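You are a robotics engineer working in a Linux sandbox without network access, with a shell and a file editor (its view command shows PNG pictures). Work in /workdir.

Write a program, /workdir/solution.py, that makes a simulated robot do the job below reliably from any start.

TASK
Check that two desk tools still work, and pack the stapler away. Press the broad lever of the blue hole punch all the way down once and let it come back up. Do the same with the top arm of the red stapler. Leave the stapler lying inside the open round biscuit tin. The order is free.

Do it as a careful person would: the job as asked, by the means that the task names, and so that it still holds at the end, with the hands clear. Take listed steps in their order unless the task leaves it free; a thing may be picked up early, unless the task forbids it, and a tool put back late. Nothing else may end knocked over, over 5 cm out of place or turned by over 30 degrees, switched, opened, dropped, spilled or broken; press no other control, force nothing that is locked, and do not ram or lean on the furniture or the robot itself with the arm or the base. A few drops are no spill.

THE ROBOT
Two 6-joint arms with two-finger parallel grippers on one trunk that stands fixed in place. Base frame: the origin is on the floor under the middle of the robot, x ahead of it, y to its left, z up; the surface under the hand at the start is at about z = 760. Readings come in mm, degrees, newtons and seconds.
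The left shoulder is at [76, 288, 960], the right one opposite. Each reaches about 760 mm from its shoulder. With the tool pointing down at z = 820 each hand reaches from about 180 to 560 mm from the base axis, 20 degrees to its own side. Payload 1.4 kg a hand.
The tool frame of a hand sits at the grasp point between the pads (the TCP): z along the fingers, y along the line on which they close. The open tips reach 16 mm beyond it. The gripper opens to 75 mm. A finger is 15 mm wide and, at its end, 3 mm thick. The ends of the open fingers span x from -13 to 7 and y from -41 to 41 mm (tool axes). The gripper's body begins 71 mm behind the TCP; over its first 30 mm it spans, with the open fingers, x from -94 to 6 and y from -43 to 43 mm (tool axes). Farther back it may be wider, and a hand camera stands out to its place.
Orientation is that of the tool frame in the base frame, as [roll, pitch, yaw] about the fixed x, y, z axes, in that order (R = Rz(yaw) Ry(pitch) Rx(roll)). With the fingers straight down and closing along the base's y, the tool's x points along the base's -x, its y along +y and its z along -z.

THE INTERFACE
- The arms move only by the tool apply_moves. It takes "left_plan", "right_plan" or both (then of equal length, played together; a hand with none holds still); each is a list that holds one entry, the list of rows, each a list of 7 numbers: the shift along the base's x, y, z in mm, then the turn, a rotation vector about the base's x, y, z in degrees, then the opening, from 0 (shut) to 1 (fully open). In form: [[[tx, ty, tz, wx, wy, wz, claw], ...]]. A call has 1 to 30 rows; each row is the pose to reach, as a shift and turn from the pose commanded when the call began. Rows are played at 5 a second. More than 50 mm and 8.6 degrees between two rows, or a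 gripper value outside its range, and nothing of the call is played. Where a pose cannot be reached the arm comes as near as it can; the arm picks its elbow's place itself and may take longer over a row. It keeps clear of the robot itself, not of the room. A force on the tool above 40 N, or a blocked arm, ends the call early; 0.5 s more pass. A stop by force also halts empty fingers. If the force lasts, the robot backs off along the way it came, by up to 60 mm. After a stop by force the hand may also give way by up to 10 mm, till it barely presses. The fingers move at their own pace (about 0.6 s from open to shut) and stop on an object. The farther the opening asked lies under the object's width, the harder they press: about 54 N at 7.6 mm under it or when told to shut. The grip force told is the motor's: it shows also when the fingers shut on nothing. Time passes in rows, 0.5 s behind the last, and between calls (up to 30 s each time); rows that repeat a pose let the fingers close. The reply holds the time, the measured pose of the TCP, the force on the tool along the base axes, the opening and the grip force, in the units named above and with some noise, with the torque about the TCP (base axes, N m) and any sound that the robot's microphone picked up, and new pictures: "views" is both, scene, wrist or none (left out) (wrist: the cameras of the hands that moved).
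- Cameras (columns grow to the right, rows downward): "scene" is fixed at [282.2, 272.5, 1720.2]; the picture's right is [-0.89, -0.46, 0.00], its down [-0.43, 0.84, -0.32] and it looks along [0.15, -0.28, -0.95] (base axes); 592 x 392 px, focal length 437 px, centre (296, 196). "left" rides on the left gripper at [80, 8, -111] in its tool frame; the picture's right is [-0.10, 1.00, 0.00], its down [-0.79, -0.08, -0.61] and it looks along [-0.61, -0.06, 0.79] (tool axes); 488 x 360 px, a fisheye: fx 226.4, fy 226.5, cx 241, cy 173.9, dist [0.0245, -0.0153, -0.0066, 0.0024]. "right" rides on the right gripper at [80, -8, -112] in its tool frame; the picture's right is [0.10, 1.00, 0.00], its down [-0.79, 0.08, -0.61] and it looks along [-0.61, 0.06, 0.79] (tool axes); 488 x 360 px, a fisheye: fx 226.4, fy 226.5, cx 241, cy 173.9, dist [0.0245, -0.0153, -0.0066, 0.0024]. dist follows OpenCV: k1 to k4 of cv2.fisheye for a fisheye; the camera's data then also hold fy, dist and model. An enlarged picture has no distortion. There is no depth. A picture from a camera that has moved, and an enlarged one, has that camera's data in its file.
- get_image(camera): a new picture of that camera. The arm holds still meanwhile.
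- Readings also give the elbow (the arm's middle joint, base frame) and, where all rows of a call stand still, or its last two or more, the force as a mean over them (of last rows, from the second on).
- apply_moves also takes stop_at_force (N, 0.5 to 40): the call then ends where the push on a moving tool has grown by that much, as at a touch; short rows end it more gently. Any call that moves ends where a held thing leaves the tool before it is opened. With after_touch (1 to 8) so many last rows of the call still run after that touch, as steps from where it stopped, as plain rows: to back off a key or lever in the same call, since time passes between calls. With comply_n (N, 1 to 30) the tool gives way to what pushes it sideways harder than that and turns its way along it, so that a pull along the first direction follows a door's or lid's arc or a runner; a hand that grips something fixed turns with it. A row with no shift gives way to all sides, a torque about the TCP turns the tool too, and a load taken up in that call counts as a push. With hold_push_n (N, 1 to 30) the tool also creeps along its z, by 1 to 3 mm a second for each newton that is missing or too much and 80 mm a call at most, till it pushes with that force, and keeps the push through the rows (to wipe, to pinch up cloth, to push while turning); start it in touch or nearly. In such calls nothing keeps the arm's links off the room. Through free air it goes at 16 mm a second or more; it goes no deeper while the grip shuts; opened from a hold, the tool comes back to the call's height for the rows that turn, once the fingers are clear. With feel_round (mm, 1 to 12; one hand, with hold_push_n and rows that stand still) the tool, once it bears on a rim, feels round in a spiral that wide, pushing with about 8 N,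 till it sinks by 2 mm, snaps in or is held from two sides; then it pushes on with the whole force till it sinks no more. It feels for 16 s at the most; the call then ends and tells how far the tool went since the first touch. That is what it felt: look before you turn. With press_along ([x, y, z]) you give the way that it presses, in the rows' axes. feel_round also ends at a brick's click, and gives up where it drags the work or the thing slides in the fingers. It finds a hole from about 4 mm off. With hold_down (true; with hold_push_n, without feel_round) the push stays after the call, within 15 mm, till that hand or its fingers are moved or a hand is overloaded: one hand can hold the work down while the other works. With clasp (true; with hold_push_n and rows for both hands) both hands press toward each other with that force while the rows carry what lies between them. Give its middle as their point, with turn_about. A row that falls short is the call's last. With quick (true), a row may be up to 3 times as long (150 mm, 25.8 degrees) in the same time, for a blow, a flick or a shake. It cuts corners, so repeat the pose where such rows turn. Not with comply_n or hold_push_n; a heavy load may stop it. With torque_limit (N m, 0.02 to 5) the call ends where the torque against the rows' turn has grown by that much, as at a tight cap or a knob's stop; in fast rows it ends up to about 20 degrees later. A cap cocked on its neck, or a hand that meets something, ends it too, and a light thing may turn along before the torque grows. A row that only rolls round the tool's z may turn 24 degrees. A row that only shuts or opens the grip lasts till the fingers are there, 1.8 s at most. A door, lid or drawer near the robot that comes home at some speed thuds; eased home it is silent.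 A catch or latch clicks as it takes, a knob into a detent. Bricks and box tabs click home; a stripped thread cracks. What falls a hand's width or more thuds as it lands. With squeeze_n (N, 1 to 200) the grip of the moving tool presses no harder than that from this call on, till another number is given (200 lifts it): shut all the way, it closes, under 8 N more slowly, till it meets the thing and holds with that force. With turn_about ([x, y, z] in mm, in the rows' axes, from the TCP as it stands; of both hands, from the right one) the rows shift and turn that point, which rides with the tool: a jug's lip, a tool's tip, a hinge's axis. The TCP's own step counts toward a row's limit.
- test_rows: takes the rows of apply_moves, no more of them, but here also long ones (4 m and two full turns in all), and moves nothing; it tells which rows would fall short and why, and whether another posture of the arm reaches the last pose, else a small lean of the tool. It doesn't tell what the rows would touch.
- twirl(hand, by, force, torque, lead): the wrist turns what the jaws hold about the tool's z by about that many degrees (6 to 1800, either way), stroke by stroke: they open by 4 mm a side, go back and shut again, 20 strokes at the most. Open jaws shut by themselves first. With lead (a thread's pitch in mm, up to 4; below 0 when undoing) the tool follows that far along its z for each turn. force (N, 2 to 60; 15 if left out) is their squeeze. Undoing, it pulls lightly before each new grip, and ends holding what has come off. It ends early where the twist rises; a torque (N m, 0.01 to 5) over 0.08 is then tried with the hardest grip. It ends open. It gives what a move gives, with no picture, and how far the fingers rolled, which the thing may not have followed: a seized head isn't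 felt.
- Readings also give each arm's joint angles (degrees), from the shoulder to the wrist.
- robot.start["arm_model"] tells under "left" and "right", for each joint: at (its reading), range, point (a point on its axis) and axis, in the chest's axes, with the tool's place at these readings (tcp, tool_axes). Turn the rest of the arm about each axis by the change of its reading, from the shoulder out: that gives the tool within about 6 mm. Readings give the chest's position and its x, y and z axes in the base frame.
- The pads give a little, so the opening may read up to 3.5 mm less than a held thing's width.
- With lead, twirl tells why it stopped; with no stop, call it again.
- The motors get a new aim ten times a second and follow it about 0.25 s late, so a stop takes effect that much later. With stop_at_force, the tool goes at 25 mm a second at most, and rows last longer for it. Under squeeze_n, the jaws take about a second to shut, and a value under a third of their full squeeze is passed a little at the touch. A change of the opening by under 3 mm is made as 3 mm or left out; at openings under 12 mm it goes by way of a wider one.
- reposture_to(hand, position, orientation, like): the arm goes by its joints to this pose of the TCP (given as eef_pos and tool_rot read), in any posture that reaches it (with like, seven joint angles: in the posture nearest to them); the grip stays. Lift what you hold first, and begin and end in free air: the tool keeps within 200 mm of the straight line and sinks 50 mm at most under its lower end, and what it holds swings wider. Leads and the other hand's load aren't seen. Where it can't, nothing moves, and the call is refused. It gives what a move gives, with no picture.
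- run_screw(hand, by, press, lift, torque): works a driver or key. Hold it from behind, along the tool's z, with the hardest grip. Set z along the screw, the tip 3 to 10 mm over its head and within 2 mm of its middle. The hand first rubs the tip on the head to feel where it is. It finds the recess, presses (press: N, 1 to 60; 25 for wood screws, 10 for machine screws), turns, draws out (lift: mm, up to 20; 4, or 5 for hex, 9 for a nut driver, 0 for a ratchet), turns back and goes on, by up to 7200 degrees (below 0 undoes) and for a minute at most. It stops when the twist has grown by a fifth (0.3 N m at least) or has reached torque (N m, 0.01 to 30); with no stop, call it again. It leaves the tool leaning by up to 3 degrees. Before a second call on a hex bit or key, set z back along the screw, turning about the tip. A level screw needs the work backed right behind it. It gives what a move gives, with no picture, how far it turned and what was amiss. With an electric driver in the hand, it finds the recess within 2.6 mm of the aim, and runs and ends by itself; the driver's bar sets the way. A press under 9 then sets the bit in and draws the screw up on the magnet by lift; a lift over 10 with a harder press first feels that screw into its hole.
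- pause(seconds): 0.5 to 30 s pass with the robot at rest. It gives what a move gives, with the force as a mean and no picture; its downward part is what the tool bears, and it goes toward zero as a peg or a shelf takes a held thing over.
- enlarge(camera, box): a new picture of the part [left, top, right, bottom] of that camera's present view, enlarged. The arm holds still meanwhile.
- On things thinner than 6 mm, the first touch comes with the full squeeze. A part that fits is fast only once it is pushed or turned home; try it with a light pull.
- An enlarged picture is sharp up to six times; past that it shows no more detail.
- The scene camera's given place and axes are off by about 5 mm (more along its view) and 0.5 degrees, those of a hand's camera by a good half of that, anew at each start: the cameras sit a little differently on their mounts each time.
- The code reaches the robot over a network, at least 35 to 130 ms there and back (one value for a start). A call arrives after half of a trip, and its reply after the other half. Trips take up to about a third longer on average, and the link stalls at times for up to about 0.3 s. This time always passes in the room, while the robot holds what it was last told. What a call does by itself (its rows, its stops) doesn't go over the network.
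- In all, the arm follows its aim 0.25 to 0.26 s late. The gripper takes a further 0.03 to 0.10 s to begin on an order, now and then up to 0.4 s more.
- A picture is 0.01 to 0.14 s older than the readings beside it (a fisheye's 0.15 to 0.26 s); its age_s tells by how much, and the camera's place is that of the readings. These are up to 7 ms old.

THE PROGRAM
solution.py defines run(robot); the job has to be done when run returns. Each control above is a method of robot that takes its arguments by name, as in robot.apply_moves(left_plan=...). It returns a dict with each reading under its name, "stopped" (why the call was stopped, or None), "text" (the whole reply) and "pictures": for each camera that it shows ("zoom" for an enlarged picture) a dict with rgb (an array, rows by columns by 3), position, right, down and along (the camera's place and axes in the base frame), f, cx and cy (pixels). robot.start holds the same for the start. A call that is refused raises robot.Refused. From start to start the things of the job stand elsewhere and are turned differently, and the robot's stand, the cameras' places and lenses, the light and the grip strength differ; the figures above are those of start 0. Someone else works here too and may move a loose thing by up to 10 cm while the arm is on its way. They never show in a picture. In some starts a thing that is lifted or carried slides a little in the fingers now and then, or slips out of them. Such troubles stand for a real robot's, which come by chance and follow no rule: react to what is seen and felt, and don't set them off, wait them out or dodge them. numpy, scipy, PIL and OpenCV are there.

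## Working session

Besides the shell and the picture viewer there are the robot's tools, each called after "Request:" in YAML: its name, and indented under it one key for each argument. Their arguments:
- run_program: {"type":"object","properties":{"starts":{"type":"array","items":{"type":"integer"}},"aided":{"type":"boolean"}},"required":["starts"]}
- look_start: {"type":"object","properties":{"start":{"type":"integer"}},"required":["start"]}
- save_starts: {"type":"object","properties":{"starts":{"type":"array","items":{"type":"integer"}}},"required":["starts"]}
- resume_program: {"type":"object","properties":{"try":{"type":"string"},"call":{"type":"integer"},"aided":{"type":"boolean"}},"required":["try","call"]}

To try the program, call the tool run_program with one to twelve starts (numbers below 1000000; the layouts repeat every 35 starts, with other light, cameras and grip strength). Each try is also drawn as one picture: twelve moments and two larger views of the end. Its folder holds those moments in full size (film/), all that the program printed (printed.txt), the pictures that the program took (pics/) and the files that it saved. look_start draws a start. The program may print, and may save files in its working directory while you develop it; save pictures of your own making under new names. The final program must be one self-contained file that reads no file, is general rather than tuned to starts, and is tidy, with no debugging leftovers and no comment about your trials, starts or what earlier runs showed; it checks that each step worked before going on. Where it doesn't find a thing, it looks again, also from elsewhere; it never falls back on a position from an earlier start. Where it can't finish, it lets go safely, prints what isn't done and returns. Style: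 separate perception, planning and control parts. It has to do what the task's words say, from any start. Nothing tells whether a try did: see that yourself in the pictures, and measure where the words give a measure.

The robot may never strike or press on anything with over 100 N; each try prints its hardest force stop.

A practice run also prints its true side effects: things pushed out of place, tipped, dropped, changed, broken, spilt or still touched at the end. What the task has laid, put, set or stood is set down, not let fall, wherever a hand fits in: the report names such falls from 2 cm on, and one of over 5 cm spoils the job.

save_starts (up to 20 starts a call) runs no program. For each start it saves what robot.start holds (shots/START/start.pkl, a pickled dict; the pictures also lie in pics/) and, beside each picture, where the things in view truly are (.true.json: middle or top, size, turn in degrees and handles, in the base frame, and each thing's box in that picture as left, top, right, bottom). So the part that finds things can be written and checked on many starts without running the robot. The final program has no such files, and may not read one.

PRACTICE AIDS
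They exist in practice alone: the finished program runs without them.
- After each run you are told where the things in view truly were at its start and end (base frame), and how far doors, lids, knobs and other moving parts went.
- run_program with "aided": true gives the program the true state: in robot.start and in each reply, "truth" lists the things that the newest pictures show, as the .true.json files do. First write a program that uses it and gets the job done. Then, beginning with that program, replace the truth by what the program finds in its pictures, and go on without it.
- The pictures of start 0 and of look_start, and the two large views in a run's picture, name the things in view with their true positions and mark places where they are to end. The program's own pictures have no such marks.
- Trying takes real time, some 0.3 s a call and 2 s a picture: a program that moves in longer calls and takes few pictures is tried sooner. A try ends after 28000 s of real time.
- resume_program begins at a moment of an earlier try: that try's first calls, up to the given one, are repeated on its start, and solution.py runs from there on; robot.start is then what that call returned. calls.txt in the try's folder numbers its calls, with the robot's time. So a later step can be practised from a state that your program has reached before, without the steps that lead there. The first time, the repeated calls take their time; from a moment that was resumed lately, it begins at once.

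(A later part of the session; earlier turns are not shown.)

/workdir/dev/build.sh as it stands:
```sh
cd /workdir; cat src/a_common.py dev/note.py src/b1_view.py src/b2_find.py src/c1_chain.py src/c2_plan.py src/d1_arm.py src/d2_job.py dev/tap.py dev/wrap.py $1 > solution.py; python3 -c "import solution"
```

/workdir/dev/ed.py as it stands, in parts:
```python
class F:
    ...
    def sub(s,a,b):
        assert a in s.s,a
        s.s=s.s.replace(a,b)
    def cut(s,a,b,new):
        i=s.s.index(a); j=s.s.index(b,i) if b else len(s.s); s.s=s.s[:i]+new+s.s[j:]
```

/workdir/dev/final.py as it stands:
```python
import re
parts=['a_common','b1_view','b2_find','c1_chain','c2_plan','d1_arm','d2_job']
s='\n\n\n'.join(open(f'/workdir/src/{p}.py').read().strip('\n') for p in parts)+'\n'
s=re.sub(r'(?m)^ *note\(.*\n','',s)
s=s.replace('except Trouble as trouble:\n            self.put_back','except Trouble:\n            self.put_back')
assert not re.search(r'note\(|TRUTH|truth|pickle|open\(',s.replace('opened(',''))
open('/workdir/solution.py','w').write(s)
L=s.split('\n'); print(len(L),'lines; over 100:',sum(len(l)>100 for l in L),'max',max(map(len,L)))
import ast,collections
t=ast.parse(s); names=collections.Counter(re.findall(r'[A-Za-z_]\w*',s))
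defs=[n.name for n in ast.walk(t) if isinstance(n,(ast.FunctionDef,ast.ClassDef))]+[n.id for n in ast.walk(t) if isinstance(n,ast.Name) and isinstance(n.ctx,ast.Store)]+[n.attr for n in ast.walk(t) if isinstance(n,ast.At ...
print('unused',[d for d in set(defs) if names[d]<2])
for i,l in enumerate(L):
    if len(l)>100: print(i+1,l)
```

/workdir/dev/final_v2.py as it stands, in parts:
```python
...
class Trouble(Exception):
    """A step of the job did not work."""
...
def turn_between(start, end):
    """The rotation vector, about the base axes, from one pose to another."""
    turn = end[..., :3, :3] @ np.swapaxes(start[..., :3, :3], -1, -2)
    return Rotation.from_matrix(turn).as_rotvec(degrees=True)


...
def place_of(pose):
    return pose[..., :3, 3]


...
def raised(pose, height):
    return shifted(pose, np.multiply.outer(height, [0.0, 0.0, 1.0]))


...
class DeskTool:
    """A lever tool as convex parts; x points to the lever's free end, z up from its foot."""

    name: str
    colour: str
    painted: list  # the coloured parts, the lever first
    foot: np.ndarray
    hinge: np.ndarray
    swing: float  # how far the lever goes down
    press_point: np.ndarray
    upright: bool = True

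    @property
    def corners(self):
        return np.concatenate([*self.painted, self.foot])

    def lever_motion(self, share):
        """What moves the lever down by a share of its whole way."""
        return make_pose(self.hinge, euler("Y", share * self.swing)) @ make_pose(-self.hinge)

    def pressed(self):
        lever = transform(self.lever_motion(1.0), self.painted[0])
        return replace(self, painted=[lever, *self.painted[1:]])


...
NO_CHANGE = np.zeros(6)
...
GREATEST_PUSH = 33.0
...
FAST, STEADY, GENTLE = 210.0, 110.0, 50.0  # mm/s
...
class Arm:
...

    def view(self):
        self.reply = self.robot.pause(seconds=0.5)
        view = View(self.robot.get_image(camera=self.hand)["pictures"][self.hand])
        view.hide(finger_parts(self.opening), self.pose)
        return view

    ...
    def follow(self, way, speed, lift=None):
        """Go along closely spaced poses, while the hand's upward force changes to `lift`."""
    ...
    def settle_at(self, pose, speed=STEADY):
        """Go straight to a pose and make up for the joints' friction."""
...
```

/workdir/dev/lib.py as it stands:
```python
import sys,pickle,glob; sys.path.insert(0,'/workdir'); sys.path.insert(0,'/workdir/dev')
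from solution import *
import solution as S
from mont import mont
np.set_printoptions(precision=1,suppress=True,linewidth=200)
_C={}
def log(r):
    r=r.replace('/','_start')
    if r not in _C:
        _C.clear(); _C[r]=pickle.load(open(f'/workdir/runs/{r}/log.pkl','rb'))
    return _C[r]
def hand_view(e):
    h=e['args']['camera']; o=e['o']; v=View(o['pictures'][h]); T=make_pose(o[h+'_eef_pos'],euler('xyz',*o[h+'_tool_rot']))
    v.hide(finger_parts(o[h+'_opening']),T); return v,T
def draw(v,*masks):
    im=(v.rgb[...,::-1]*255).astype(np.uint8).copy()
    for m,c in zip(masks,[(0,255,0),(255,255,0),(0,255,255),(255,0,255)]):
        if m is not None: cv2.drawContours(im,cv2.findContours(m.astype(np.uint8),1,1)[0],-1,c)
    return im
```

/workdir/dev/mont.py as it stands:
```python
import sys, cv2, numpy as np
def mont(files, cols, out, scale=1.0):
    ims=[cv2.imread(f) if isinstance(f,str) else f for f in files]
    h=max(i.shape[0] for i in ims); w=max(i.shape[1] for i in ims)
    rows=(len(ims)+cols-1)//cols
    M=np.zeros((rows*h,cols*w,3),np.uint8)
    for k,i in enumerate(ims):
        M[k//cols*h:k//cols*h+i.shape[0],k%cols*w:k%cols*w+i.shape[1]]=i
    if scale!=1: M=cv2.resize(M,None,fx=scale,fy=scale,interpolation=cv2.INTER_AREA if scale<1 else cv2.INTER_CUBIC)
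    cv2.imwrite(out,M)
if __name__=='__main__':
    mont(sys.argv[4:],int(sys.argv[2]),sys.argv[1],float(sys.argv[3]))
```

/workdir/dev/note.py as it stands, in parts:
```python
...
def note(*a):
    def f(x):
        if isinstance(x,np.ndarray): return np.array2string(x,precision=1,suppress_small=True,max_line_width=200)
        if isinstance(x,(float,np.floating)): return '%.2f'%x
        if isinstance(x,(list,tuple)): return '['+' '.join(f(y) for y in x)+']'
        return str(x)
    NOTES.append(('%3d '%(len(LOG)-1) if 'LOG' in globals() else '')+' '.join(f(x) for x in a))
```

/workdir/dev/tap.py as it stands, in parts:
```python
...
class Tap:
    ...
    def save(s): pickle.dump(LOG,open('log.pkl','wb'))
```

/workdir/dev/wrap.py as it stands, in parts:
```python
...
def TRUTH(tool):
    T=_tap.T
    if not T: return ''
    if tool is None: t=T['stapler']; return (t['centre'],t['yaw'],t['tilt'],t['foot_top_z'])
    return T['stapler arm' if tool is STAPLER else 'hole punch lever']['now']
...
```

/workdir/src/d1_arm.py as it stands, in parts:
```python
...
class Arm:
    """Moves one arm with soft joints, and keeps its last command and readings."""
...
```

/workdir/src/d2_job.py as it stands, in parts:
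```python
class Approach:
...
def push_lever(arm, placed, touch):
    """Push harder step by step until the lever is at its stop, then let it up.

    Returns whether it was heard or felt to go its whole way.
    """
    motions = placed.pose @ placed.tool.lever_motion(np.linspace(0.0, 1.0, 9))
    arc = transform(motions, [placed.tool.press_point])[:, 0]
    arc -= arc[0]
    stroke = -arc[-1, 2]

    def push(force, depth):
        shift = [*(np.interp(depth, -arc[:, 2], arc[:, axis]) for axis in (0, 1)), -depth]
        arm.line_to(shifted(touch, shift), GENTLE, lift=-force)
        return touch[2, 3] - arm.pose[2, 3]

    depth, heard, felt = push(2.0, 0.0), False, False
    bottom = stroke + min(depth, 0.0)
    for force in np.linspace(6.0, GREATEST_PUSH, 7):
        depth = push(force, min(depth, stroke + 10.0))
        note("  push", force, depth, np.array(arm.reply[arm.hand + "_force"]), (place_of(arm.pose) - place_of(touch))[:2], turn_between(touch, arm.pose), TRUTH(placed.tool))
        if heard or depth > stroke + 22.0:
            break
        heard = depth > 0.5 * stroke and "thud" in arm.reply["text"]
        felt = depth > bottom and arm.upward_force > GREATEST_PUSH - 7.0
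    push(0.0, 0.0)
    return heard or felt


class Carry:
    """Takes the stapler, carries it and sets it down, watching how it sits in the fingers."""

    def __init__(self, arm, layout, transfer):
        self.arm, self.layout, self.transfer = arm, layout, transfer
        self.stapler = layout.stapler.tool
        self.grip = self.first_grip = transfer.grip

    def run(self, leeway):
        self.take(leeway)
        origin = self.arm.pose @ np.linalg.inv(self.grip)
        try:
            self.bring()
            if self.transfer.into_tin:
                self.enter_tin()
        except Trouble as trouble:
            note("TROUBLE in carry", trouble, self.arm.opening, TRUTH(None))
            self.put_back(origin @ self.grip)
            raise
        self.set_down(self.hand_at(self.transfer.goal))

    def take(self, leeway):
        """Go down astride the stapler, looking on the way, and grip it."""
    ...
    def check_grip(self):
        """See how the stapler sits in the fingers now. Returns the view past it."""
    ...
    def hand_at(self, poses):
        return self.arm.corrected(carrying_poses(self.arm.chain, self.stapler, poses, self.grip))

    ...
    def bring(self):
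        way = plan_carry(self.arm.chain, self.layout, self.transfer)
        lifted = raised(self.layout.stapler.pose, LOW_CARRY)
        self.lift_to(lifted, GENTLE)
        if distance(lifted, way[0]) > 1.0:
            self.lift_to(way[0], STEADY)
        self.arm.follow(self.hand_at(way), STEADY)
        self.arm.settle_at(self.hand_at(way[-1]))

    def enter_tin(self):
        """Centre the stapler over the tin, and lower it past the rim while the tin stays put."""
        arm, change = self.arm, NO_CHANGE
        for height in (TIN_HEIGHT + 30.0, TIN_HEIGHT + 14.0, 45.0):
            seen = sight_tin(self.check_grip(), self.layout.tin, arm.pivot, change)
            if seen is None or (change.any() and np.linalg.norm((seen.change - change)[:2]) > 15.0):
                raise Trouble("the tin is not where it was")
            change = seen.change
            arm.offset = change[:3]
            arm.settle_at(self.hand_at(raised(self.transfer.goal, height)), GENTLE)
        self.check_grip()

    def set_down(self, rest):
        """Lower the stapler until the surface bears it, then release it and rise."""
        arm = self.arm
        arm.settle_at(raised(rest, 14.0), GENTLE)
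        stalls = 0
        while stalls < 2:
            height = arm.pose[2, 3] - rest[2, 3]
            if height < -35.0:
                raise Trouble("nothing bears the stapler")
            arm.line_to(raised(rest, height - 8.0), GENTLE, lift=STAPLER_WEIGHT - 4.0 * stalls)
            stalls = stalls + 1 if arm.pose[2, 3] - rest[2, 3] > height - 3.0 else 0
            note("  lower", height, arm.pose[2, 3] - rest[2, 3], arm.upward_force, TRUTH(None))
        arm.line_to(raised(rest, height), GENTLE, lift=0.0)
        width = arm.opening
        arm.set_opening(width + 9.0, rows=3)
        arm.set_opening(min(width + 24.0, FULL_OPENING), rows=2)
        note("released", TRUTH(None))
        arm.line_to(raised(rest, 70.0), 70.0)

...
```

```bash
cd /workdir; for d in $(ls -d runs/028_*); do echo $d; grep EXP $d/notes.txt | cut -c5-; done
```

```text
runs/028_start30
EXP hole 15.00 4.50 1.9/4 8.4/7 17.1/11 25.1/16* 28.3/23 29.7/28
EXP hole 15.00 6.00 2.4/4 9.6/7 18.2/11 25.0/17* 28.0/23 30.3/27
EXP hole 15.00 7.50 2.0/4 9.9/8 19.5/12 25.4/18* 28.4/24 31.3/27
EXP hole 25.00 4.50 0.2/2 4.8/6 13.4/8 22.7/12 26.3/20* 29.1/24
EXP hole 25.00 6.00 0.9/3 6.8/7 15.3/10 24.8/14* 28.1/22 29.6/28
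EXP hole 25.00 7.50 1.9/4 9.0/7 18.6/13 25.4/17* 28.6/23 30.1/28
EXP hole 50.00 4.50 0.6/2 5.1/6 13.2/8 22.1/13 26.3/20* 29.2/24
EXP hole 50.00 6.00 0.8/2 7.6/6 17.2/10 24.7/15* 28.1/21 29.7/27
EXP hole 50.00 7.50 1.9/4 8.9/8 17.2/11 25.2/15* 27.8/23 29.9/27
EXP hole 110.00 4.50 -1.2/1 3.8/5 12.2/9 23.2/12 26.6/20 29.5/24
EXP hole 110.00 6.00 0.5/4 6.6/5 15.2/10 24.0/15* 27.9/22 29.6/25
EXP hole 110.00 7.50 1.5/4 8.9/8 17.2/10 25.4/17* 28.4/23 30.7/27
EXP stap 15.00 4.50 2.5/6 7.0/9 13.3/12 20.2/17 23.8/22* 26.6/26
EXP stap 15.00 6.00 1.3/2 4.3/6 9.9/10 16.8/15 21.8/20* 24.9/24
EXP stap 15.00 7.50 1.8/4 5.7/8 11.7/11 18.5/14 22.4/22* 25.1/26
EXP stap 25.00 4.50 -2.1/1 2.2/5 6.7/9 13.9/12 21.1/17* 24.1/24
EXP stap 25.00 6.00 -2.3/2 2.2/6 7.1/10 14.3/13 21.2/18* 24.5/23
EXP stap 25.00 7.50 1.6/3 4.3/8 10.2/10 17.0/14 22.1/19* 25.0/26
EXP stap 50.00 4.50 -5.2/-1 1.7/4 6.3/7 12.8/12 19.7/16 23.0/22*
EXP stap 50.00 6.00 0.9/0 2.7/6 7.7/10 15.0/13 21.5/18* 24.5/25
EXP stap 50.00 7.50 1.3/4 4.2/8 10.0/10 17.5/15 22.7/20* 24.9/27
EXP stap 110.00 4.50 -2.2/-0 1.9/5 7.0/8 12.1/12 19.1/15 23.8/22*
EXP stap 110.00 6.00 -1.7/1 2.7/5 8.5/9 14.3/13 21.4/17* 24.5/25
EXP stap 110.00 7.50 1.1/1 4.5/8 9.7/11 17.3/14 22.0/22* 25.2/26
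runs/028_start31
EXP hole 15.00 4.50 2.2/4 9.4/7 18.8/12 24.3/18* 27.5/23 29.9/28
EXP hole 15.00 6.00 3.5/6 13.3/10 21.3/13 25.1/19* 28.0/25 34.3/28
EXP hole 15.00 7.50 5.4/6 14.6/12 22.0/16 26.4/21* 28.8/26 34.5/30
EXP hole 25.00 4.50 2.6/2 8.4/7 17.3/12 23.9/16* 27.5/22 29.1/26
EXP hole 25.00 6.00 2.1/5 11.1/8 19.6/13 24.8/19* 28.2/24 33.9/28
EXP hole 25.00 7.50 5.2/5 15.2/10 22.1/15 25.6/20* 28.7/25 34.5/29
EXP hole 50.00 4.50 -0.3/5 6.7/8 17.5/12 24.1/17* 27.4/21 29.0/28
EXP hole 50.00 6.00 2.6/3 9.8/8 18.4/12 24.5/18* 27.9/23 33.0/28
EXP hole 50.00 7.50 3.9/4 14.3/10 21.8/13 25.6/21* 28.7/26 34.7/29
EXP hole 110.00 4.50 1.5/5 6.8/7 17.6/12 24.2/16* 27.6/23 30.3/26
EXP hole 110.00 6.00 2.7/5 11.4/8 19.7/12 24.6/19* 27.8/24 33.8/27
EXP hole 110.00 7.50 4.8/6 16.1/10 22.7/16* 25.6/20 28.5/25 34.4/28
EXP stap 15.00 4.50 -3.9/5 -0.4/8 5.4/10 11.1/16 14.5/21* 16.8/27
EXP stap 15.00 6.00 -4.7/4 -1.7/7 3.1/10 9.5/14 13.7/21* 15.9/25
EXP stap 15.00 7.50 -4.5/6 -1.1/9 4.4/12 11.0/15 14.9/21* 17.0/26
EXP stap 25.00 4.50 -5.2/2 -4.3/5 0.4/9 7.0/13 13.4/18* 15.4/23
EXP stap 25.00 6.00 -4.8/5 -2.6/7 2.6/10 10.0/14 13.7/20* 16.0/25
EXP stap 25.00 7.50 -4.4/5 -0.4/8 4.9/12 11.8/16 14.1/23* 17.0/26
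EXP stap 50.00 4.50 -5.0/1 -4.0/7 0.5/9 6.7/13 13.2/16* 15.5/24
EXP stap 50.00 6.00 -4.8/4 -2.7/7 2.7/10 9.3/14 13.7/19* 15.9/26
EXP stap 50.00 7.50 -4.0/6 -0.6/8 5.5/11 11.9/16 14.9/23* 17.3/27
EXP stap 110.00 4.50 -5.0/2 -3.6/6 0.9/8 7.4/13 13.6/18* 15.6/24
EXP stap 110.00 6.00 -5.4/2 -3.2/6 1.4/9 7.7/12 13.7/17* 15.8/24
EXP stap 110.00 7.50 -4.9/3 -2.4/8 3.7/10 9.9/15 14.1/21* 16.2/26
runs/028_start33
EXP hole 15.00 4.50 1.9/5 8.7/8 17.2/13 20.9/18* 23.1/23 26.6/26
EXP hole 15.00 6.00 3.2/6 12.4/10 20.6/15* 21.3/20 22.9/24 28.4/28
EXP hole 15.00 7.50 3.5/5 11.7/10 20.1/14* 21.3/21 22.9/24 27.9/28
EXP hole 25.00 4.50 -0.5/3 5.5/7 14.7/11 20.7/17* 21.7/21 23.7/26
EXP hole 25.00 6.00 1.4/3 7.6/8 17.1/13 21.1/18* 23.0/23 25.8/27
EXP hole 25.00 7.50 2.7/4 11.9/10 20.4/14* 21.5/19 23.2/25 28.6/28
EXP hole 50.00 4.50 -1.1/4 5.9/5 14.7/11 20.7/14* 21.8/22 23.9/26
EXP hole 50.00 6.00 0.7/5 7.8/9 16.9/13 20.9/19* 23.0/23 26.2/28
EXP hole 50.00 7.50 2.2/5 10.4/8 20.2/14* 21.5/20 22.8/23 28.4/27
EXP hole 110.00 4.50 -1.1/4 4.3/6 13.3/10 20.5/16* 21.7/22 23.9/26
EXP hole 110.00 6.00 1.2/4 7.8/8 16.5/11 21.0/19* 22.5/24 24.6/28
EXP hole 110.00 7.50 3.4/5 9.8/8 17.7/13 21.1/18* 22.1/23 24.7/28
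EXP stap 15.00 4.50 1.9/5 6.6/8 12.2/13 18.6/18* 21.0/24 24.3/29
EXP stap 15.00 6.00 1.8/4 5.7/8 12.6/13 18.5/18* 20.7/23 24.7/26
EXP stap 15.00 7.50 1.2/4 6.3/9 10.9/13 17.3/17 19.0/22 23.1/27
EXP stap 25.00 4.50 -1.0/2 2.1/5 6.5/10 12.0/13 18.2/18* 20.5/24
EXP stap 25.00 6.00 0.7/2 3.4/9 8.3/11 14.5/14 18.5/22* 20.9/27
EXP stap 25.00 7.50 0.9/3 4.5/8 10.0/12 16.4/17 19.3/22* 21.8/28
EXP stap 50.00 4.50 0.7/3 2.8/5 6.7/10 14.0/14 18.5/18* 20.9/24
EXP stap 50.00 6.00 0.6/3 3.6/8 8.0/10 14.4/15 18.6/21* 20.7/26
EXP stap 50.00 7.50 0.5/3 4.9/8 10.1/11 16.4/16 18.5/23* 21.6/28
EXP stap 110.00 4.50 0.5/1 3.7/8 7.6/10 12.9/13 18.2/19* 19.6/24
EXP stap 110.00 6.00 1.2/6 4.6/7 10.2/12 18.1/17* 19.9/23 22.0/28
EXP stap 110.00 7.50 3.2/5 6.5/7 10.9/13 17.6/16 20.5/23* 24.2/28
```

```bash
cd /workdir; cat > solution.py <<'EOF'
def run(robot):
    zs=[3,6,9,12,15,18,18,18,15,12,9,6,3,0,-5,-10,-15]
    r=robot.apply_moves(right_plan=[[[0,0,-z,0,0,0,13/75] for z in zs]])
    print(r["right_eef_pos"], r["right_force"], r["stopped"], r["text"][-60:])
EOF
```

```text
(no output)
```

Request:
resume_program:
  try: "025_start30"
  call: 24

```text
start 30: the program ran to its end; ended at 33 s after 1 calls; force stops 0; side effects: punch lever is still touched; picture: runs/029_start30/film.png
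truly, at the start (base frame, mm): hole punch lever middle [480.0, -100.0, 818.0], turned to -0.0 degrees (shut 0.0, open 16.0); stapler arm middle [405.0, -352.0, 801.0], turned to -0.0 degrees (shut 0.0, open 9.0); stapler middle [405.0, -353.0, 776.0], turned 84.0 degrees; biscuit tin middle [444.0, 80.0, 802.0], turned -95.0 degrees; lid middle [470.0, 380.0, 777.0], turned -90.0 degrees; hole punch middle [490.0, -100.0, 779.0], turned -90.0 degrees
truly, at the end (base frame, mm): hole punch lever middle [476.0, -100.0, 811.0], turned to 10.2 degrees (shut 0.0, open 16.0); stapler arm middle [405.0, -352.0, 801.0], turned to -0.0 degrees (shut 0.0, open 9.0); stapler middle [405.0, -353.0, 776.0], turned 84.0 degrees; biscuit tin middle [444.0, 80.0, 802.0], turned -95.0 degrees; hole punch middle [490.0, -100.0, 779.0], turned -90.0 degrees; eraser middle [680.0, -90.0, 766.0], turned -65.0 degrees; lid middle [470.0, 380.0, 777.0], turned -90.0 degrees; pencil middle [735.0, -75.0, 764.0], turned -96.0 degrees; grey board middle [695.0, -255.0, 761.0], turned -4.0 degrees; bone folder middle [705.0, 102.0, 763.0], turned -78.0 degrees
truly, parts that move: hole punch lever turns from 0 (shut) to 16 (open) degrees: -0 at the start, -0 to 13.1 on the way, 10.2 at the end; stapler arm turns from 0 (shut) to 9 (open) degrees: -0 at the start, -0 to -0 on the way, -0 at the end
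[448.1, -89.1, 840.5] [2.5, 1.8, 8.2] None , 0.0001], [0.0, 1.0, 0.0], [-0.0001, 0.0, 1.0]]
heard: thud
```

```bash
cd /workdir; python3 dev/final.py; cd dev; python3 - <<'EOF'
from lib import *
import cv2, numpy as np
from PIL import Image
fs=['../runs/025_start30/pics/023_right.png','../runs/027_start30/pics/031_right.png','../runs/026_start30/pics/032_right.png']
ims=[np.array(Image.open(f).convert('RGB')) for f in fs]
Image.fromarray(np.hstack(ims)).save('m1.png')
EOF
```

```text
1329 lines; over 100: 0 max 100
unused []
```

View /workdir/dev/m1.png

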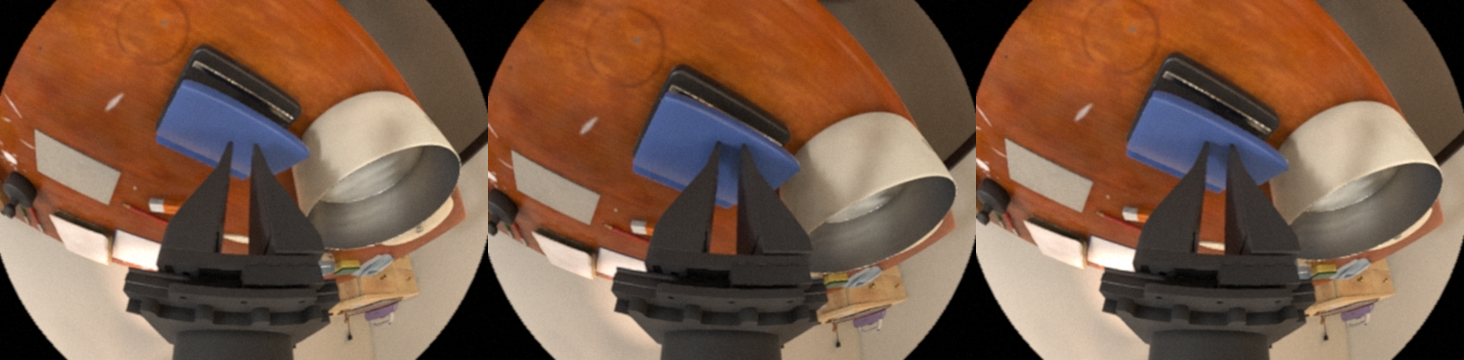

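```bash
cd /workdir; cat > solution.py <<'EOF'
def run(robot):
    s = robot.start
    print({k: s[k] for k in ("right_eef_pos","right_tool_rot","right_force","right_opening")}, s["text"][-40:])
    r = robot.get_image(camera="right")
    print([t for t in r["truth"] if t["name"] in ("stapler","stapler arm","hole punch lever")])
EOF
```

```text
(no output)
```

Request:
resume_program:
  try: "025_start4070"
  call: 92
  aided: true

```text
start 4070: the program ran to its end; ended at 118 s after 1 calls; force stops 0; side effects: stapler arm is still touched; picture: runs/030_start4070/film.png
truly, at the start (base frame, mm): hole punch lever middle [480.0, 0.0, 818.0], turned to -0.0 degrees (shut 0.0, open 16.0); stapler arm middle [546.0, -143.0, 801.0], turned to -0.0 degrees (shut 0.0, open 9.0); stapler middle [545.0, -144.0, 776.0], turned 57.0 degrees; biscuit tin middle [474.0, 208.0, 802.0], turned -35.0 degrees; hole punch middle [490.0, 0.0, 779.0], turned -90.0 degrees; grey board middle [695.0, -155.0, 761.0], turned -4.0 degrees; ruler middle [680.0, -560.0, 761.0], turned -88.0 degrees; eraser middle [680.0, 10.0, 766.0], turned -65.0 degrees; iron weight middle [828.0, -288.0, 799.0], turned -90.0 degrees
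truly, at the end (base frame, mm): hole punch lever middle [480.0, 0.0, 818.0], turned to -0.0 degrees (shut 0.0, open 16.0); stapler arm middle [407.0, -165.0, 802.0], turned to 1.0 degrees (shut 0.0, open 9.0); stapler middle [410.0, -166.0, 778.0], turned 89.0 degrees; biscuit tin middle [474.0, 208.0, 802.0], turned -35.0 degrees; hole punch middle [490.0, 0.0, 779.0], turned -90.0 degrees; lid middle [470.0, 480.0, 777.0], turned -90.0 degrees; grey board middle [695.0, -155.0, 761.0], turned -4.0 degrees; eraser middle [680.0, 10.0, 766.0], turned -65.0 degrees; pencil middle [735.0, 25.0, 764.0], turned -96.0 degrees; iron weight middle [828.0, -288.0, 799.0], turned -90.0 degrees
truly, parts that move: hole punch lever turns from 0 (shut) to 16 (open) degrees: -0 at the start, -0 to 16 on the way, -0 at the end; stapler arm turns from 0 (shut) to 9 (open) degrees: -0 at the start, -0 to 9 on the way, 1 at the end
{'right_eef_pos': [405.3, -166.0, 822.5], 'right_tool_rot': [-177.2, 13.5, -87.7], 'right_force': [0.0, -4.9, 11.9], 'right_opening': 35.1} ], [0.0, 1.0, 0.0], [-0.0001, 0.0, 1.0]]
[{'name': 'hole punch lever', 'centre': [480.0, 0.0, 818.0], 'handles': [[453.0, 0.0, 832.0]], 'moves': 'turns', 'axis': [0.0, -1.0, 0.0], 'pivot': [519.0, 0.0, 794.0], 'now': -0.0, 'shut_open': [0.0, 16.0]}, {'name': 'stapler arm', 'centre': [407.0, -165.0, 802.0], 'handles': [[405.0, -207.0, 816.0]], 'moves': 'turns', 'axis': [0.99, -0.02, 0.1], 'pivot': [411.0, -107.0, 786.0], 'now': 1.0, 'shut_open': [0.0, 9.0]}, {'name': 'stapler', 'centre': [410.0, -166.0, 778.0], 'size': [150.0, 38.0, 32.0], 'yaw': 89.0, 'tilt': 6, 'foot_top_z': [760.0, 796.0]}]
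```

```bash
cd /workdir; python3 dev/final.py; cd dev; ls ../runs/030_start4070/pics; python3 - <<'EOF'
import numpy as np, glob
from PIL import Image
d='../runs/025_start4070/pics/'
fs=[d+'094_right.png',d+'098_right.png',d+'103_right.png',glob.glob('../runs/030_start4070/pics/*right.png')[0],d+'074_scene.png',d+'118_scene.png']
ims=[np.array(Image.open(f).convert('RGB').resize((488,360))) for f in fs]
Image.fromarray(np.vstack([np.hstack(ims[:3]),np.hstack(ims[3:])])).save('m1.png')
EOF
```

```text
1329 lines; over 100: 0 max 100
unused []
113_right.json
113_right.png
```

View /workdir/dev/m1.png

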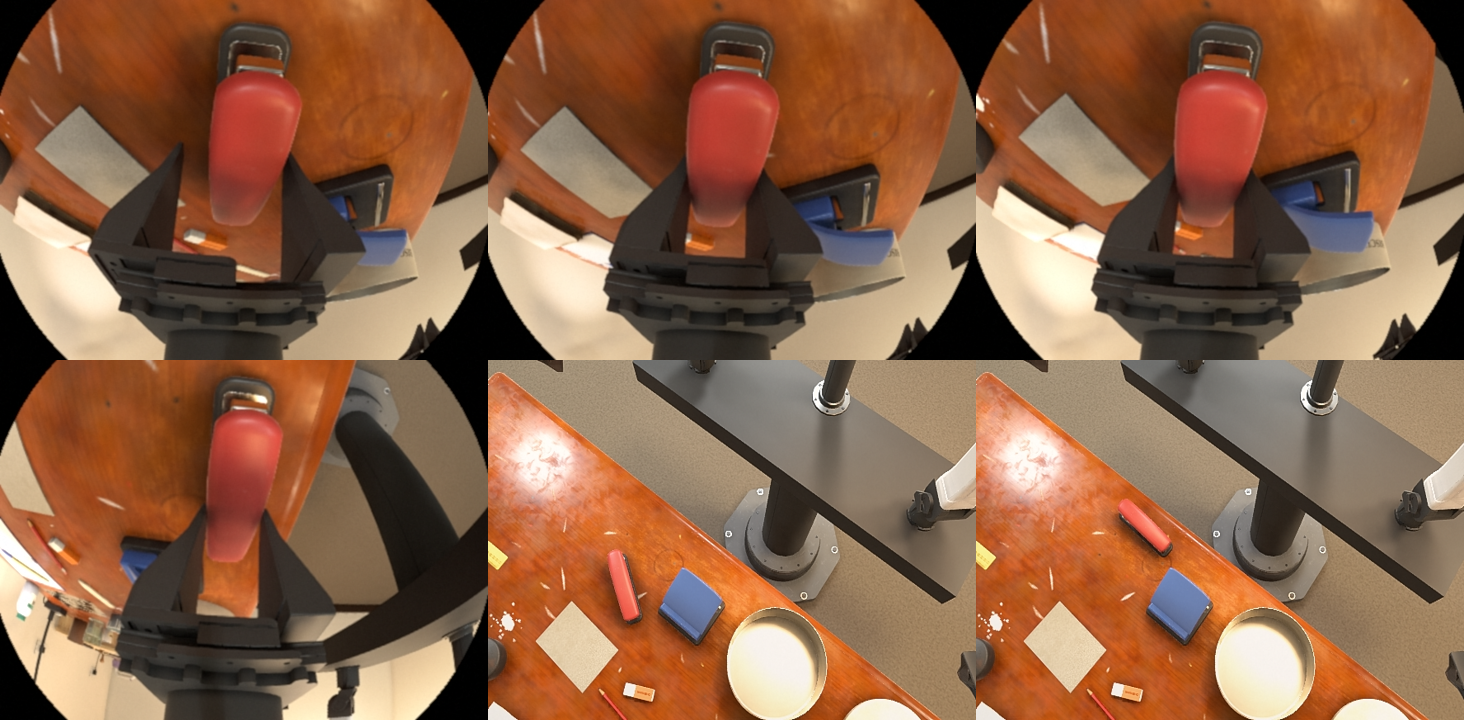

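```bash
cd /workdir/dev; cat ed.py; python3 - <<'EOF'
from ed import *
with F('d2_job') as f:
    f.cut('''    for force in np.linspace(6.0, GREATEST_PUSH, 7):''','''class Carry:''','''    try:
        for force in np.linspace(6.0, GREATEST_PUSH, 7):
            depth = push(force, min(depth, stroke + 10.0))
            note("  push", force, depth, np.array(arm.reply[arm.hand + "_force"]), (place_of(arm.pose) - place_of(touch))[:2], turn_between(touch, arm.pose), TRUTH(placed.tool))
            if heard or depth > stroke + 22.0:
                break
            heard = depth > 0.5 * stroke and arm.heard_thud
            felt = depth > bottom and arm.upward_force > GREATEST_PUSH - 7.0
    except Trouble:
        # An arm that is halted at the lever's stop has finished the stroke all the same.
        felt = felt or (depth > 0.3 * stroke and arm.heard_thud)
    with suppress(Trouble):
        push(0.0, 0.0)
    return heard or felt


''')
    f.sub('''            raise
        self.set_down(self.hand_at(self.transfer.goal))
''','''            raise
        with suppress(Trouble):  # this near its place it is best set down, however it sits
            self.check_grip()
        self.set_down(self.hand_at(self.transfer.goal))
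''')
    f.sub('''        self.arm.follow(self.hand_at(way), STEADY)
        self.arm.settle_at(self.hand_at(way[-1]))
''','''        self.arm.follow(self.hand_at(way), STEADY)
''')
    f.sub('''        arm, change = self.arm, NO_CHANGE
        for height in''','''        arm, change = self.arm, NO_CHANGE
        arm.settle_at(arm.target)
        for height in''')
    f.sub('''            arm.settle_at(self.hand_at(raised(self.transfer.goal, height)), GENTLE)
        self.check_grip()
''','''            arm.settle_at(self.hand_at(raised(self.transfer.goal, height)), GENTLE)
''')
    f.sub('''        arm = self.arm
        arm.settle_at(raised(rest, 14.0), GENTLE)
''','''        arm = self.arm
        if not arm.grips:
            raise Trouble("the stapler has slipped out of the fingers")
        arm.settle_at(raised(rest, 14.0), GENTLE)
''')
with F('d1_arm') as f:
    f.sub('''    def view(self):
        self.reply''','''    @property
    def heard_thud(self):
        return "thud" in self.reply["text"]

    def view(self):
        self.reply''')
EOF
cd ..; sed -n 36,175p src/d2_job.py | grep -v "note("; python3 dev/final.py; diff solution.py dev/final_v2.py
```

```text
class F:
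    def __init__(s,n): s.n='/workdir/src/'+n+'.py'; s.s=open(s.n).read()
    def __enter__(s): return s
    def __exit__(s,t,*a):
        if t is None: open(s.n,'w').write(s.s)
    def sub(s,a,b):
        assert a in s.s,a
        s.s=s.s.replace(a,b)
    def cut(s,a,b,new):
        i=s.s.index(a); j=s.s.index(b,i) if b else len(s.s); s.s=s.s[:i]+new+s.s[j:]


def push_lever(arm, placed, touch):
    """Push harder step by step until the lever is at its stop, then let it up.

    Returns whether it was heard or felt to go its whole way.
    """
    motions = placed.pose @ placed.tool.lever_motion(np.linspace(0.0, 1.0, 9))
    arc = transform(motions, [placed.tool.press_point])[:, 0]
    arc -= arc[0]
    stroke = -arc[-1, 2]

    def push(force, depth):
        shift = [*(np.interp(depth, -arc[:, 2], arc[:, axis]) for axis in (0, 1)), -depth]
        arm.line_to(shifted(touch, shift), GENTLE, lift=-force)
        return touch[2, 3] - arm.pose[2, 3]

    depth, heard, felt = push(2.0, 0.0), False, False
    bottom = stroke + min(depth, 0.0)
    try:
        for force in np.linspace(6.0, GREATEST_PUSH, 7):
            depth = push(force, min(depth, stroke + 10.0))
            if heard or depth > stroke + 22.0:
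                break
            heard = depth > 0.5 * stroke and arm.heard_thud
            felt = depth > bottom and arm.upward_force > GREATEST_PUSH - 7.0
    except Trouble:
        # An arm that is halted at the lever's stop has finished the stroke all the same.
        felt = felt or (depth > 0.3 * stroke and arm.heard_thud)
    with suppress(Trouble):
        push(0.0, 0.0)
    return heard or felt


class Carry:
    """Takes the stapler, carries it and sets it down, watching how it sits in the fingers."""

    def __init__(self, arm, layout, transfer):
        self.arm, self.layout, self.transfer = arm, layout, transfer
        self.stapler = layout.stapler.tool
        self.grip = self.first_grip = transfer.grip

    def run(self, leeway):
        self.take(leeway)
        origin = self.arm.pose @ np.linalg.inv(self.grip)
        try:
            self.bring()
            if self.transfer.into_tin:
                self.enter_tin()
        except Trouble as trouble:
            self.put_back(origin @ self.grip)
            raise
        with suppress(Trouble):  # this near its place it is best set down, however it sits
            self.check_grip()
        self.set_down(self.hand_at(self.transfer.goal))

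    def take(self, leeway):
        """Go down astride the stapler, looking on the way, and grip it."""
        arm, upright = self.arm, self.stapler.upright
        approach = Approach(arm, self.layout.stapler, leeway)
        target = approach.hover(self.layout.stapler.pose @ self.grip, 55.0,
                                CLEAR_OPENING if upright else FULL_OPENING)
        arm.line_to(backed(target, 27.0), GENTLE)
        approach.confirm()
        arm.settle_at(target, GENTLE)
        approach.confirm()
        # A hard grip on a stapler that lies on its side would work its lever.
        arm.set_opening(44.0 if upright else 60.0, rows=2)
        arm.set_opening(0.0, rows=5, squeeze_n=200 if upright else 18)
        self.check_grip()
        self.first_grip = self.grip
        arm.lift, arm.lead = STAPLER_WEIGHT, np.zeros(6)

    def check_grip(self):
        """See how the stapler sits in the fingers now. Returns the view past it."""
        view, hand = self.arm.view(), self.arm.pose
        if not self.arm.grips:
            raise Trouble("the stapler is not in the fingers")
        view.hide([finger_sections(self.arm.opening).reshape(-1, 3)], hand)
        planned = Placed(self.stapler, hand @ np.linalg.inv(self.transfer.grip), on_table=False)
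        seen = sight_tool(view, planned, hand, HELD_SPREAD)
        if seen is None:
            raise Trouble("the stapler does not sit well in the fingers")
        self.grip = np.linalg.inv(seen.pose) @ hand
        view.hide([self.stapler.corners], seen.pose)
        return view

    def hand_at(self, poses):
        return self.arm.corrected(carrying_poses(self.arm.chain, self.stapler, poses, self.grip))

    def lift_to(self, pose, speed):
        """Lift the stapler over its old place, and make sure that it has not slid down."""
        self.arm.settle_at(self.hand_at(pose), speed)
        self.check_grip()
        if self.grip[2, 3] > self.first_grip[2, 3] + 10.0:
            raise Trouble("the stapler has slid down in the fingers")

    def bring(self):
        way = plan_carry(self.arm.chain, self.layout, self.transfer)
        lifted = raised(self.layout.stapler.pose, LOW_CARRY)
        self.lift_to(lifted, GENTLE)
        if distance(lifted, way[0]) > 1.0:
            self.lift_to(way[0], STEADY)
        self.arm.follow(self.hand_at(way), STEADY)

    def enter_tin(self):
        """Centre the stapler over the tin, and lower it past the rim while the tin stays put."""
        arm, change = self.arm, NO_CHANGE
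        arm.settle_at(arm.target)
        for height in (TIN_HEIGHT + 30.0, TIN_HEIGHT + 14.0, 45.0):
            seen = sight_tin(self.check_grip(), self.layout.tin, arm.pivot, change)
            if seen is None or (change.any() and np.linalg.norm((seen.change - change)[:2]) > 15.0):
                raise Trouble("the tin is not where it was")
            change = seen.change
            arm.offset = change[:3]
            arm.settle_at(self.hand_at(raised(self.transfer.goal, height)), GENTLE)

    def set_down(self, rest):
        """Lower the stapler until the surface bears it, then release it and rise."""
        arm = self.arm
        if not arm.grips:
            raise Trouble("the stapler has slipped out of the fingers")
        arm.settle_at(raised(rest, 14.0), GENTLE)
        stalls = 0
        while stalls < 2:
            height = arm.pose[2, 3] - rest[2, 3]
            if height < -35.0:
                raise Trouble("nothing bears the stapler")
            arm.line_to(raised(rest, height - 8.0), GENTLE, lift=STAPLER_WEIGHT - 4.0 * stalls)
            stalls = stalls + 1 if arm.pose[2, 3] - rest[2, 3] > height - 3.0 else 0
        arm.line_to(raised(rest, height), GENTLE, lift=0.0)
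        width = arm.opening
        arm.set_opening(width + 9.0, rows=3)
        arm.set_opening(min(width + 24.0, FULL_OPENING), rows=2)
1341 lines; over 100: 0 max 100
unused []
959,962d958
<     @property
<     def heard_thud(self):
<         return "thud" in self.reply["text"]
< 
1108,1119c1104,1110
<     try:
<         for force in np.linspace(6.0, GREATEST_PUSH, 7):
<             depth = push(force, min(depth, stroke + 10.0))
<             if heard or depth > stroke + 22.0:
<                 break
<             heard = depth > 0.5 * stroke and arm.heard_thud
<             felt = depth > bottom and arm.upward_force > GREATEST_PUSH - 7.0
<     except Trouble:
<         # An arm that is halted at the lever's stop has finished the stroke all the same.
<         felt = felt or (depth > 0.3 * stroke and arm.heard_thud)
<     with suppress(Trouble):
<         push(0.0, 0.0)
---
>     for force in np.linspace(6.0, GREATEST_PUSH, 7):
>         depth = push(force, min(depth, stroke + 10.0))
>         if heard or depth > stroke + 22.0:
>             break
>         heard = depth > 0.5 * stroke and "thud" in arm.reply["text"]
>         felt = depth > bottom and arm.upward_force > GREATEST_PUSH - 7.0
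>     push(0.0, 0.0)
1141,1142d1131
<         with suppress(Trouble):  # this near its place it is best set down, however it sits
<             self.check_grip()
1192a1182
>         self.arm.settle_at(self.hand_at(way[-1]))
1197d1186
<         arm.settle_at(arm.target)
1204a1194
>         self.check_grip()
1209,1210d1198
<         if not arm.grips:
<             raise Trouble("the stapler has slipped out of the fingers")
```

```bash
cd /workdir; cat > dev/hook6.py <<'EOF'

_line=Arm.line_to; _play=Arm.play; _opt={}
def _l(self,pose,speed=STEADY,lift=None):
    if lift is not None and -16<lift<-14:
        _opt['stop_at_force']=15.0
        try: return _line(self,pose,speed,-33.0)
        finally: _opt.clear()
    return _line(self,pose,speed,lift)
Arm.line_to=_l
Arm.play=lambda self,aims,**k: _play(self,aims,**k,**_opt)
EOF
sh dev/build.sh dev/hook6.py
```

```text
(no output)
```

Request:
run_program:
  starts: [30,4070,23]
  aided: true

```text
start 30: the program ran to its end; ended at 133 s after 107 calls; force stops 0; side effects: stapler was dropped, not set down; stapler was let fall 9 cm into its place; picture: runs/031_start30/film.png
truly, at the start (base frame, mm): hole punch lever middle [480.0, -100.0, 818.0], turned to -0.0 degrees (shut 0.0, open 16.0); stapler arm middle [405.0, -352.0, 801.0], turned to -0.0 degrees (shut 0.0, open 9.0); stapler middle [405.0, -353.0, 776.0], turned 84.0 degrees; biscuit tin middle [444.0, 80.0, 802.0], turned -95.0 degrees; lid middle [470.0, 380.0, 777.0], turned -90.0 degrees; hole punch middle [490.0, -100.0, 779.0], turned -90.0 degrees
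truly, at the end (base frame, mm): hole punch lever middle [480.0, -100.0, 818.0], turned to -0.0 degrees (shut 0.0, open 16.0); stapler arm middle [441.0, 73.0, 805.0], turned to -0.0 degrees (shut 0.0, open 9.0); stapler middle [442.0, 74.0, 780.0], turned -138.0 degrees; biscuit tin middle [444.0, 80.0, 802.0], turned -95.0 degrees; lid middle [470.0, 380.0, 777.0], turned -90.0 degrees
truly, parts that move: hole punch lever turns from 0 (shut) to 16 (open) degrees: -0 at the start, -0 to 7.8 on the way, -0 at the end; stapler arm turns from 0 (shut) to 9 (open) degrees: -0 at the start, -0 to 5.8 on the way, -0 at the end
Setback: something is in the right hand's way.
Done.

start 4070: the program ran to its end; ended at 328 s after 263 calls; force stops 0; side effects: none; picture: runs/031_start4070/film.png
truly, at the start (base frame, mm): hole punch lever middle [480.0, 0.0, 818.0], turned to -0.0 degrees (shut 0.0, open 16.0); stapler arm middle [546.0, -143.0, 801.0], turned to -0.0 degrees (shut 0.0, open 9.0); stapler middle [545.0, -144.0, 776.0], turned 57.0 degrees; biscuit tin middle [474.0, 208.0, 802.0], turned -35.0 degrees; hole punch middle [490.0, 0.0, 779.0], turned -90.0 degrees; grey board middle [695.0, -155.0, 761.0], turned -4.0 degrees; ruler middle [680.0, -560.0, 761.0], turned -88.0 degrees; eraser middle [680.0, 10.0, 766.0], turned -65.0 degrees; iron weight middle [828.0, -288.0, 799.0], turned -90.0 degrees
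truly, at the end (base frame, mm): hole punch lever middle [480.0, 0.0, 818.0], turned to -0.0 degrees (shut 0.0, open 16.0); stapler arm middle [400.0, -43.0, 775.0], turned to -0.0 degrees (shut 0.0, open 9.0); stapler middle [403.0, -45.0, 800.0], turned -74.0 degrees; biscuit tin middle [474.0, 208.0, 802.0], turned -35.0 degrees; lid middle [470.0, 480.0, 777.0], turned -90.0 degrees; ruler middle [680.0, -560.0, 761.0], turned -88.0 degrees
truly, parts that move: hole punch lever turns from 0 (shut) to 16 (open) degrees: -0 at the start, -0 to 10.3 on the way, -0 at the end; stapler arm turns from 0 (shut) to 9 (open) degrees: -0 at the start, -0 to 4.8 on the way, -0 at the end; third signature turns from 0 (shut) to 175 (open) degrees: -0 at the start, -0 to -0 on the way, -0 at the end; fifth signature turns from 0 (shut) to 175 (open) degrees: -0 at the start, -0 to -0 on the way, -0 at the end; fourth signature turns from 0 (shut) to 175 (open) degrees: -0 at the start, -0 to -0 on the way, -0 at the end
Setback: stopped in row 8 (left hand): the held thing left the tool; the commanded pose is now the measured one.
Setback: the hole punch, the stapler or the tin is nowhere to be seen.
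Setback: the hole punch, the stapler or the tin is nowhere to be seen.
Setback: the hole punch, the stapler or the tin is nowhere to be seen.
Setback: the hole punch, the stapler or the tin is nowhere to be seen.
Setback: the hole punch, the stapler or the tin is nowhere to be seen.
Setback: the hole punch, the stapler or the tin is nowhere to be seen.
Not done: putting the stapler into the tin.

start 23: the program ran to its end; ended at 251 s after 192 calls; force stops 0; side effects: none; picture: runs/031_start23/film.png
truly, at the start (base frame, mm): hole punch lever middle [480.0, 0.0, 818.0], turned to -0.0 degrees (shut 0.0, open 16.0); stapler arm middle [511.0, -275.0, 801.0], turned to -0.0 degrees (shut 0.0, open 9.0); stapler middle [510.0, -274.0, 776.0], turned -52.0 degrees; biscuit tin middle [467.0, 224.0, 802.0], turned -128.0 degrees; lid middle [470.0, 480.0, 777.0], turned -90.0 degrees; hole punch middle [490.0, 0.0, 779.0], turned -90.0 degrees; glue pot middle [705.0, 385.0, 783.0], turned -90.0 degrees; bone folder middle [704.0, 202.0, 763.0], turned -78.0 degrees; grey board middle [695.0, -155.0, 761.0], turned -4.0 degrees; ruler middle [680.0, -560.0, 761.0], turned -88.0 degrees; sponge middle [715.0, 530.0, 775.0]; eraser middle [680.0, 10.0, 766.0], turned -65.0 degrees; iron weight middle [828.0, -288.0, 799.0], turned -90.0 degrees; foil sheet middle [824.0, 365.0, 761.0], its own corners [[776.0, 440.0, 761.0], [773.0, 291.0, 760.0], [873.0, 289.0, 760.0], [875.0, 439.0, 761.0]], 100% lying open
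truly, at the end (base frame, mm): hole punch lever middle [480.0, 0.0, 818.0], turned to -0.0 degrees (shut 0.0, open 16.0); stapler arm middle [471.0, 228.0, 805.0], turned to -0.0 degrees (shut 0.0, open 9.0); stapler middle [472.0, 227.0, 780.0], turned 171.0 degrees; biscuit tin middle [467.0, 224.0, 802.0], turned -128.0 degrees; lid middle [470.0, 480.0, 777.0], turned -90.0 degrees; ruler middle [680.0, -560.0, 761.0], turned -88.0 degrees
truly, parts that move: hole punch lever turns from 0 (shut) to 16 (open) degrees: -0 at the start, -0 to 10.4 on the way, -0 at the end; stapler arm turns from 0 (shut) to 9 (open) degrees: -0 at the start, -0 to 3.8 on the way, -0 at the end; press platen slides from 0 (shut) to 65 (open) mm: 0 at the start, 0 to 0 on the way, 0 at the end
Setback: the stapler is not where it was.
Done.
```

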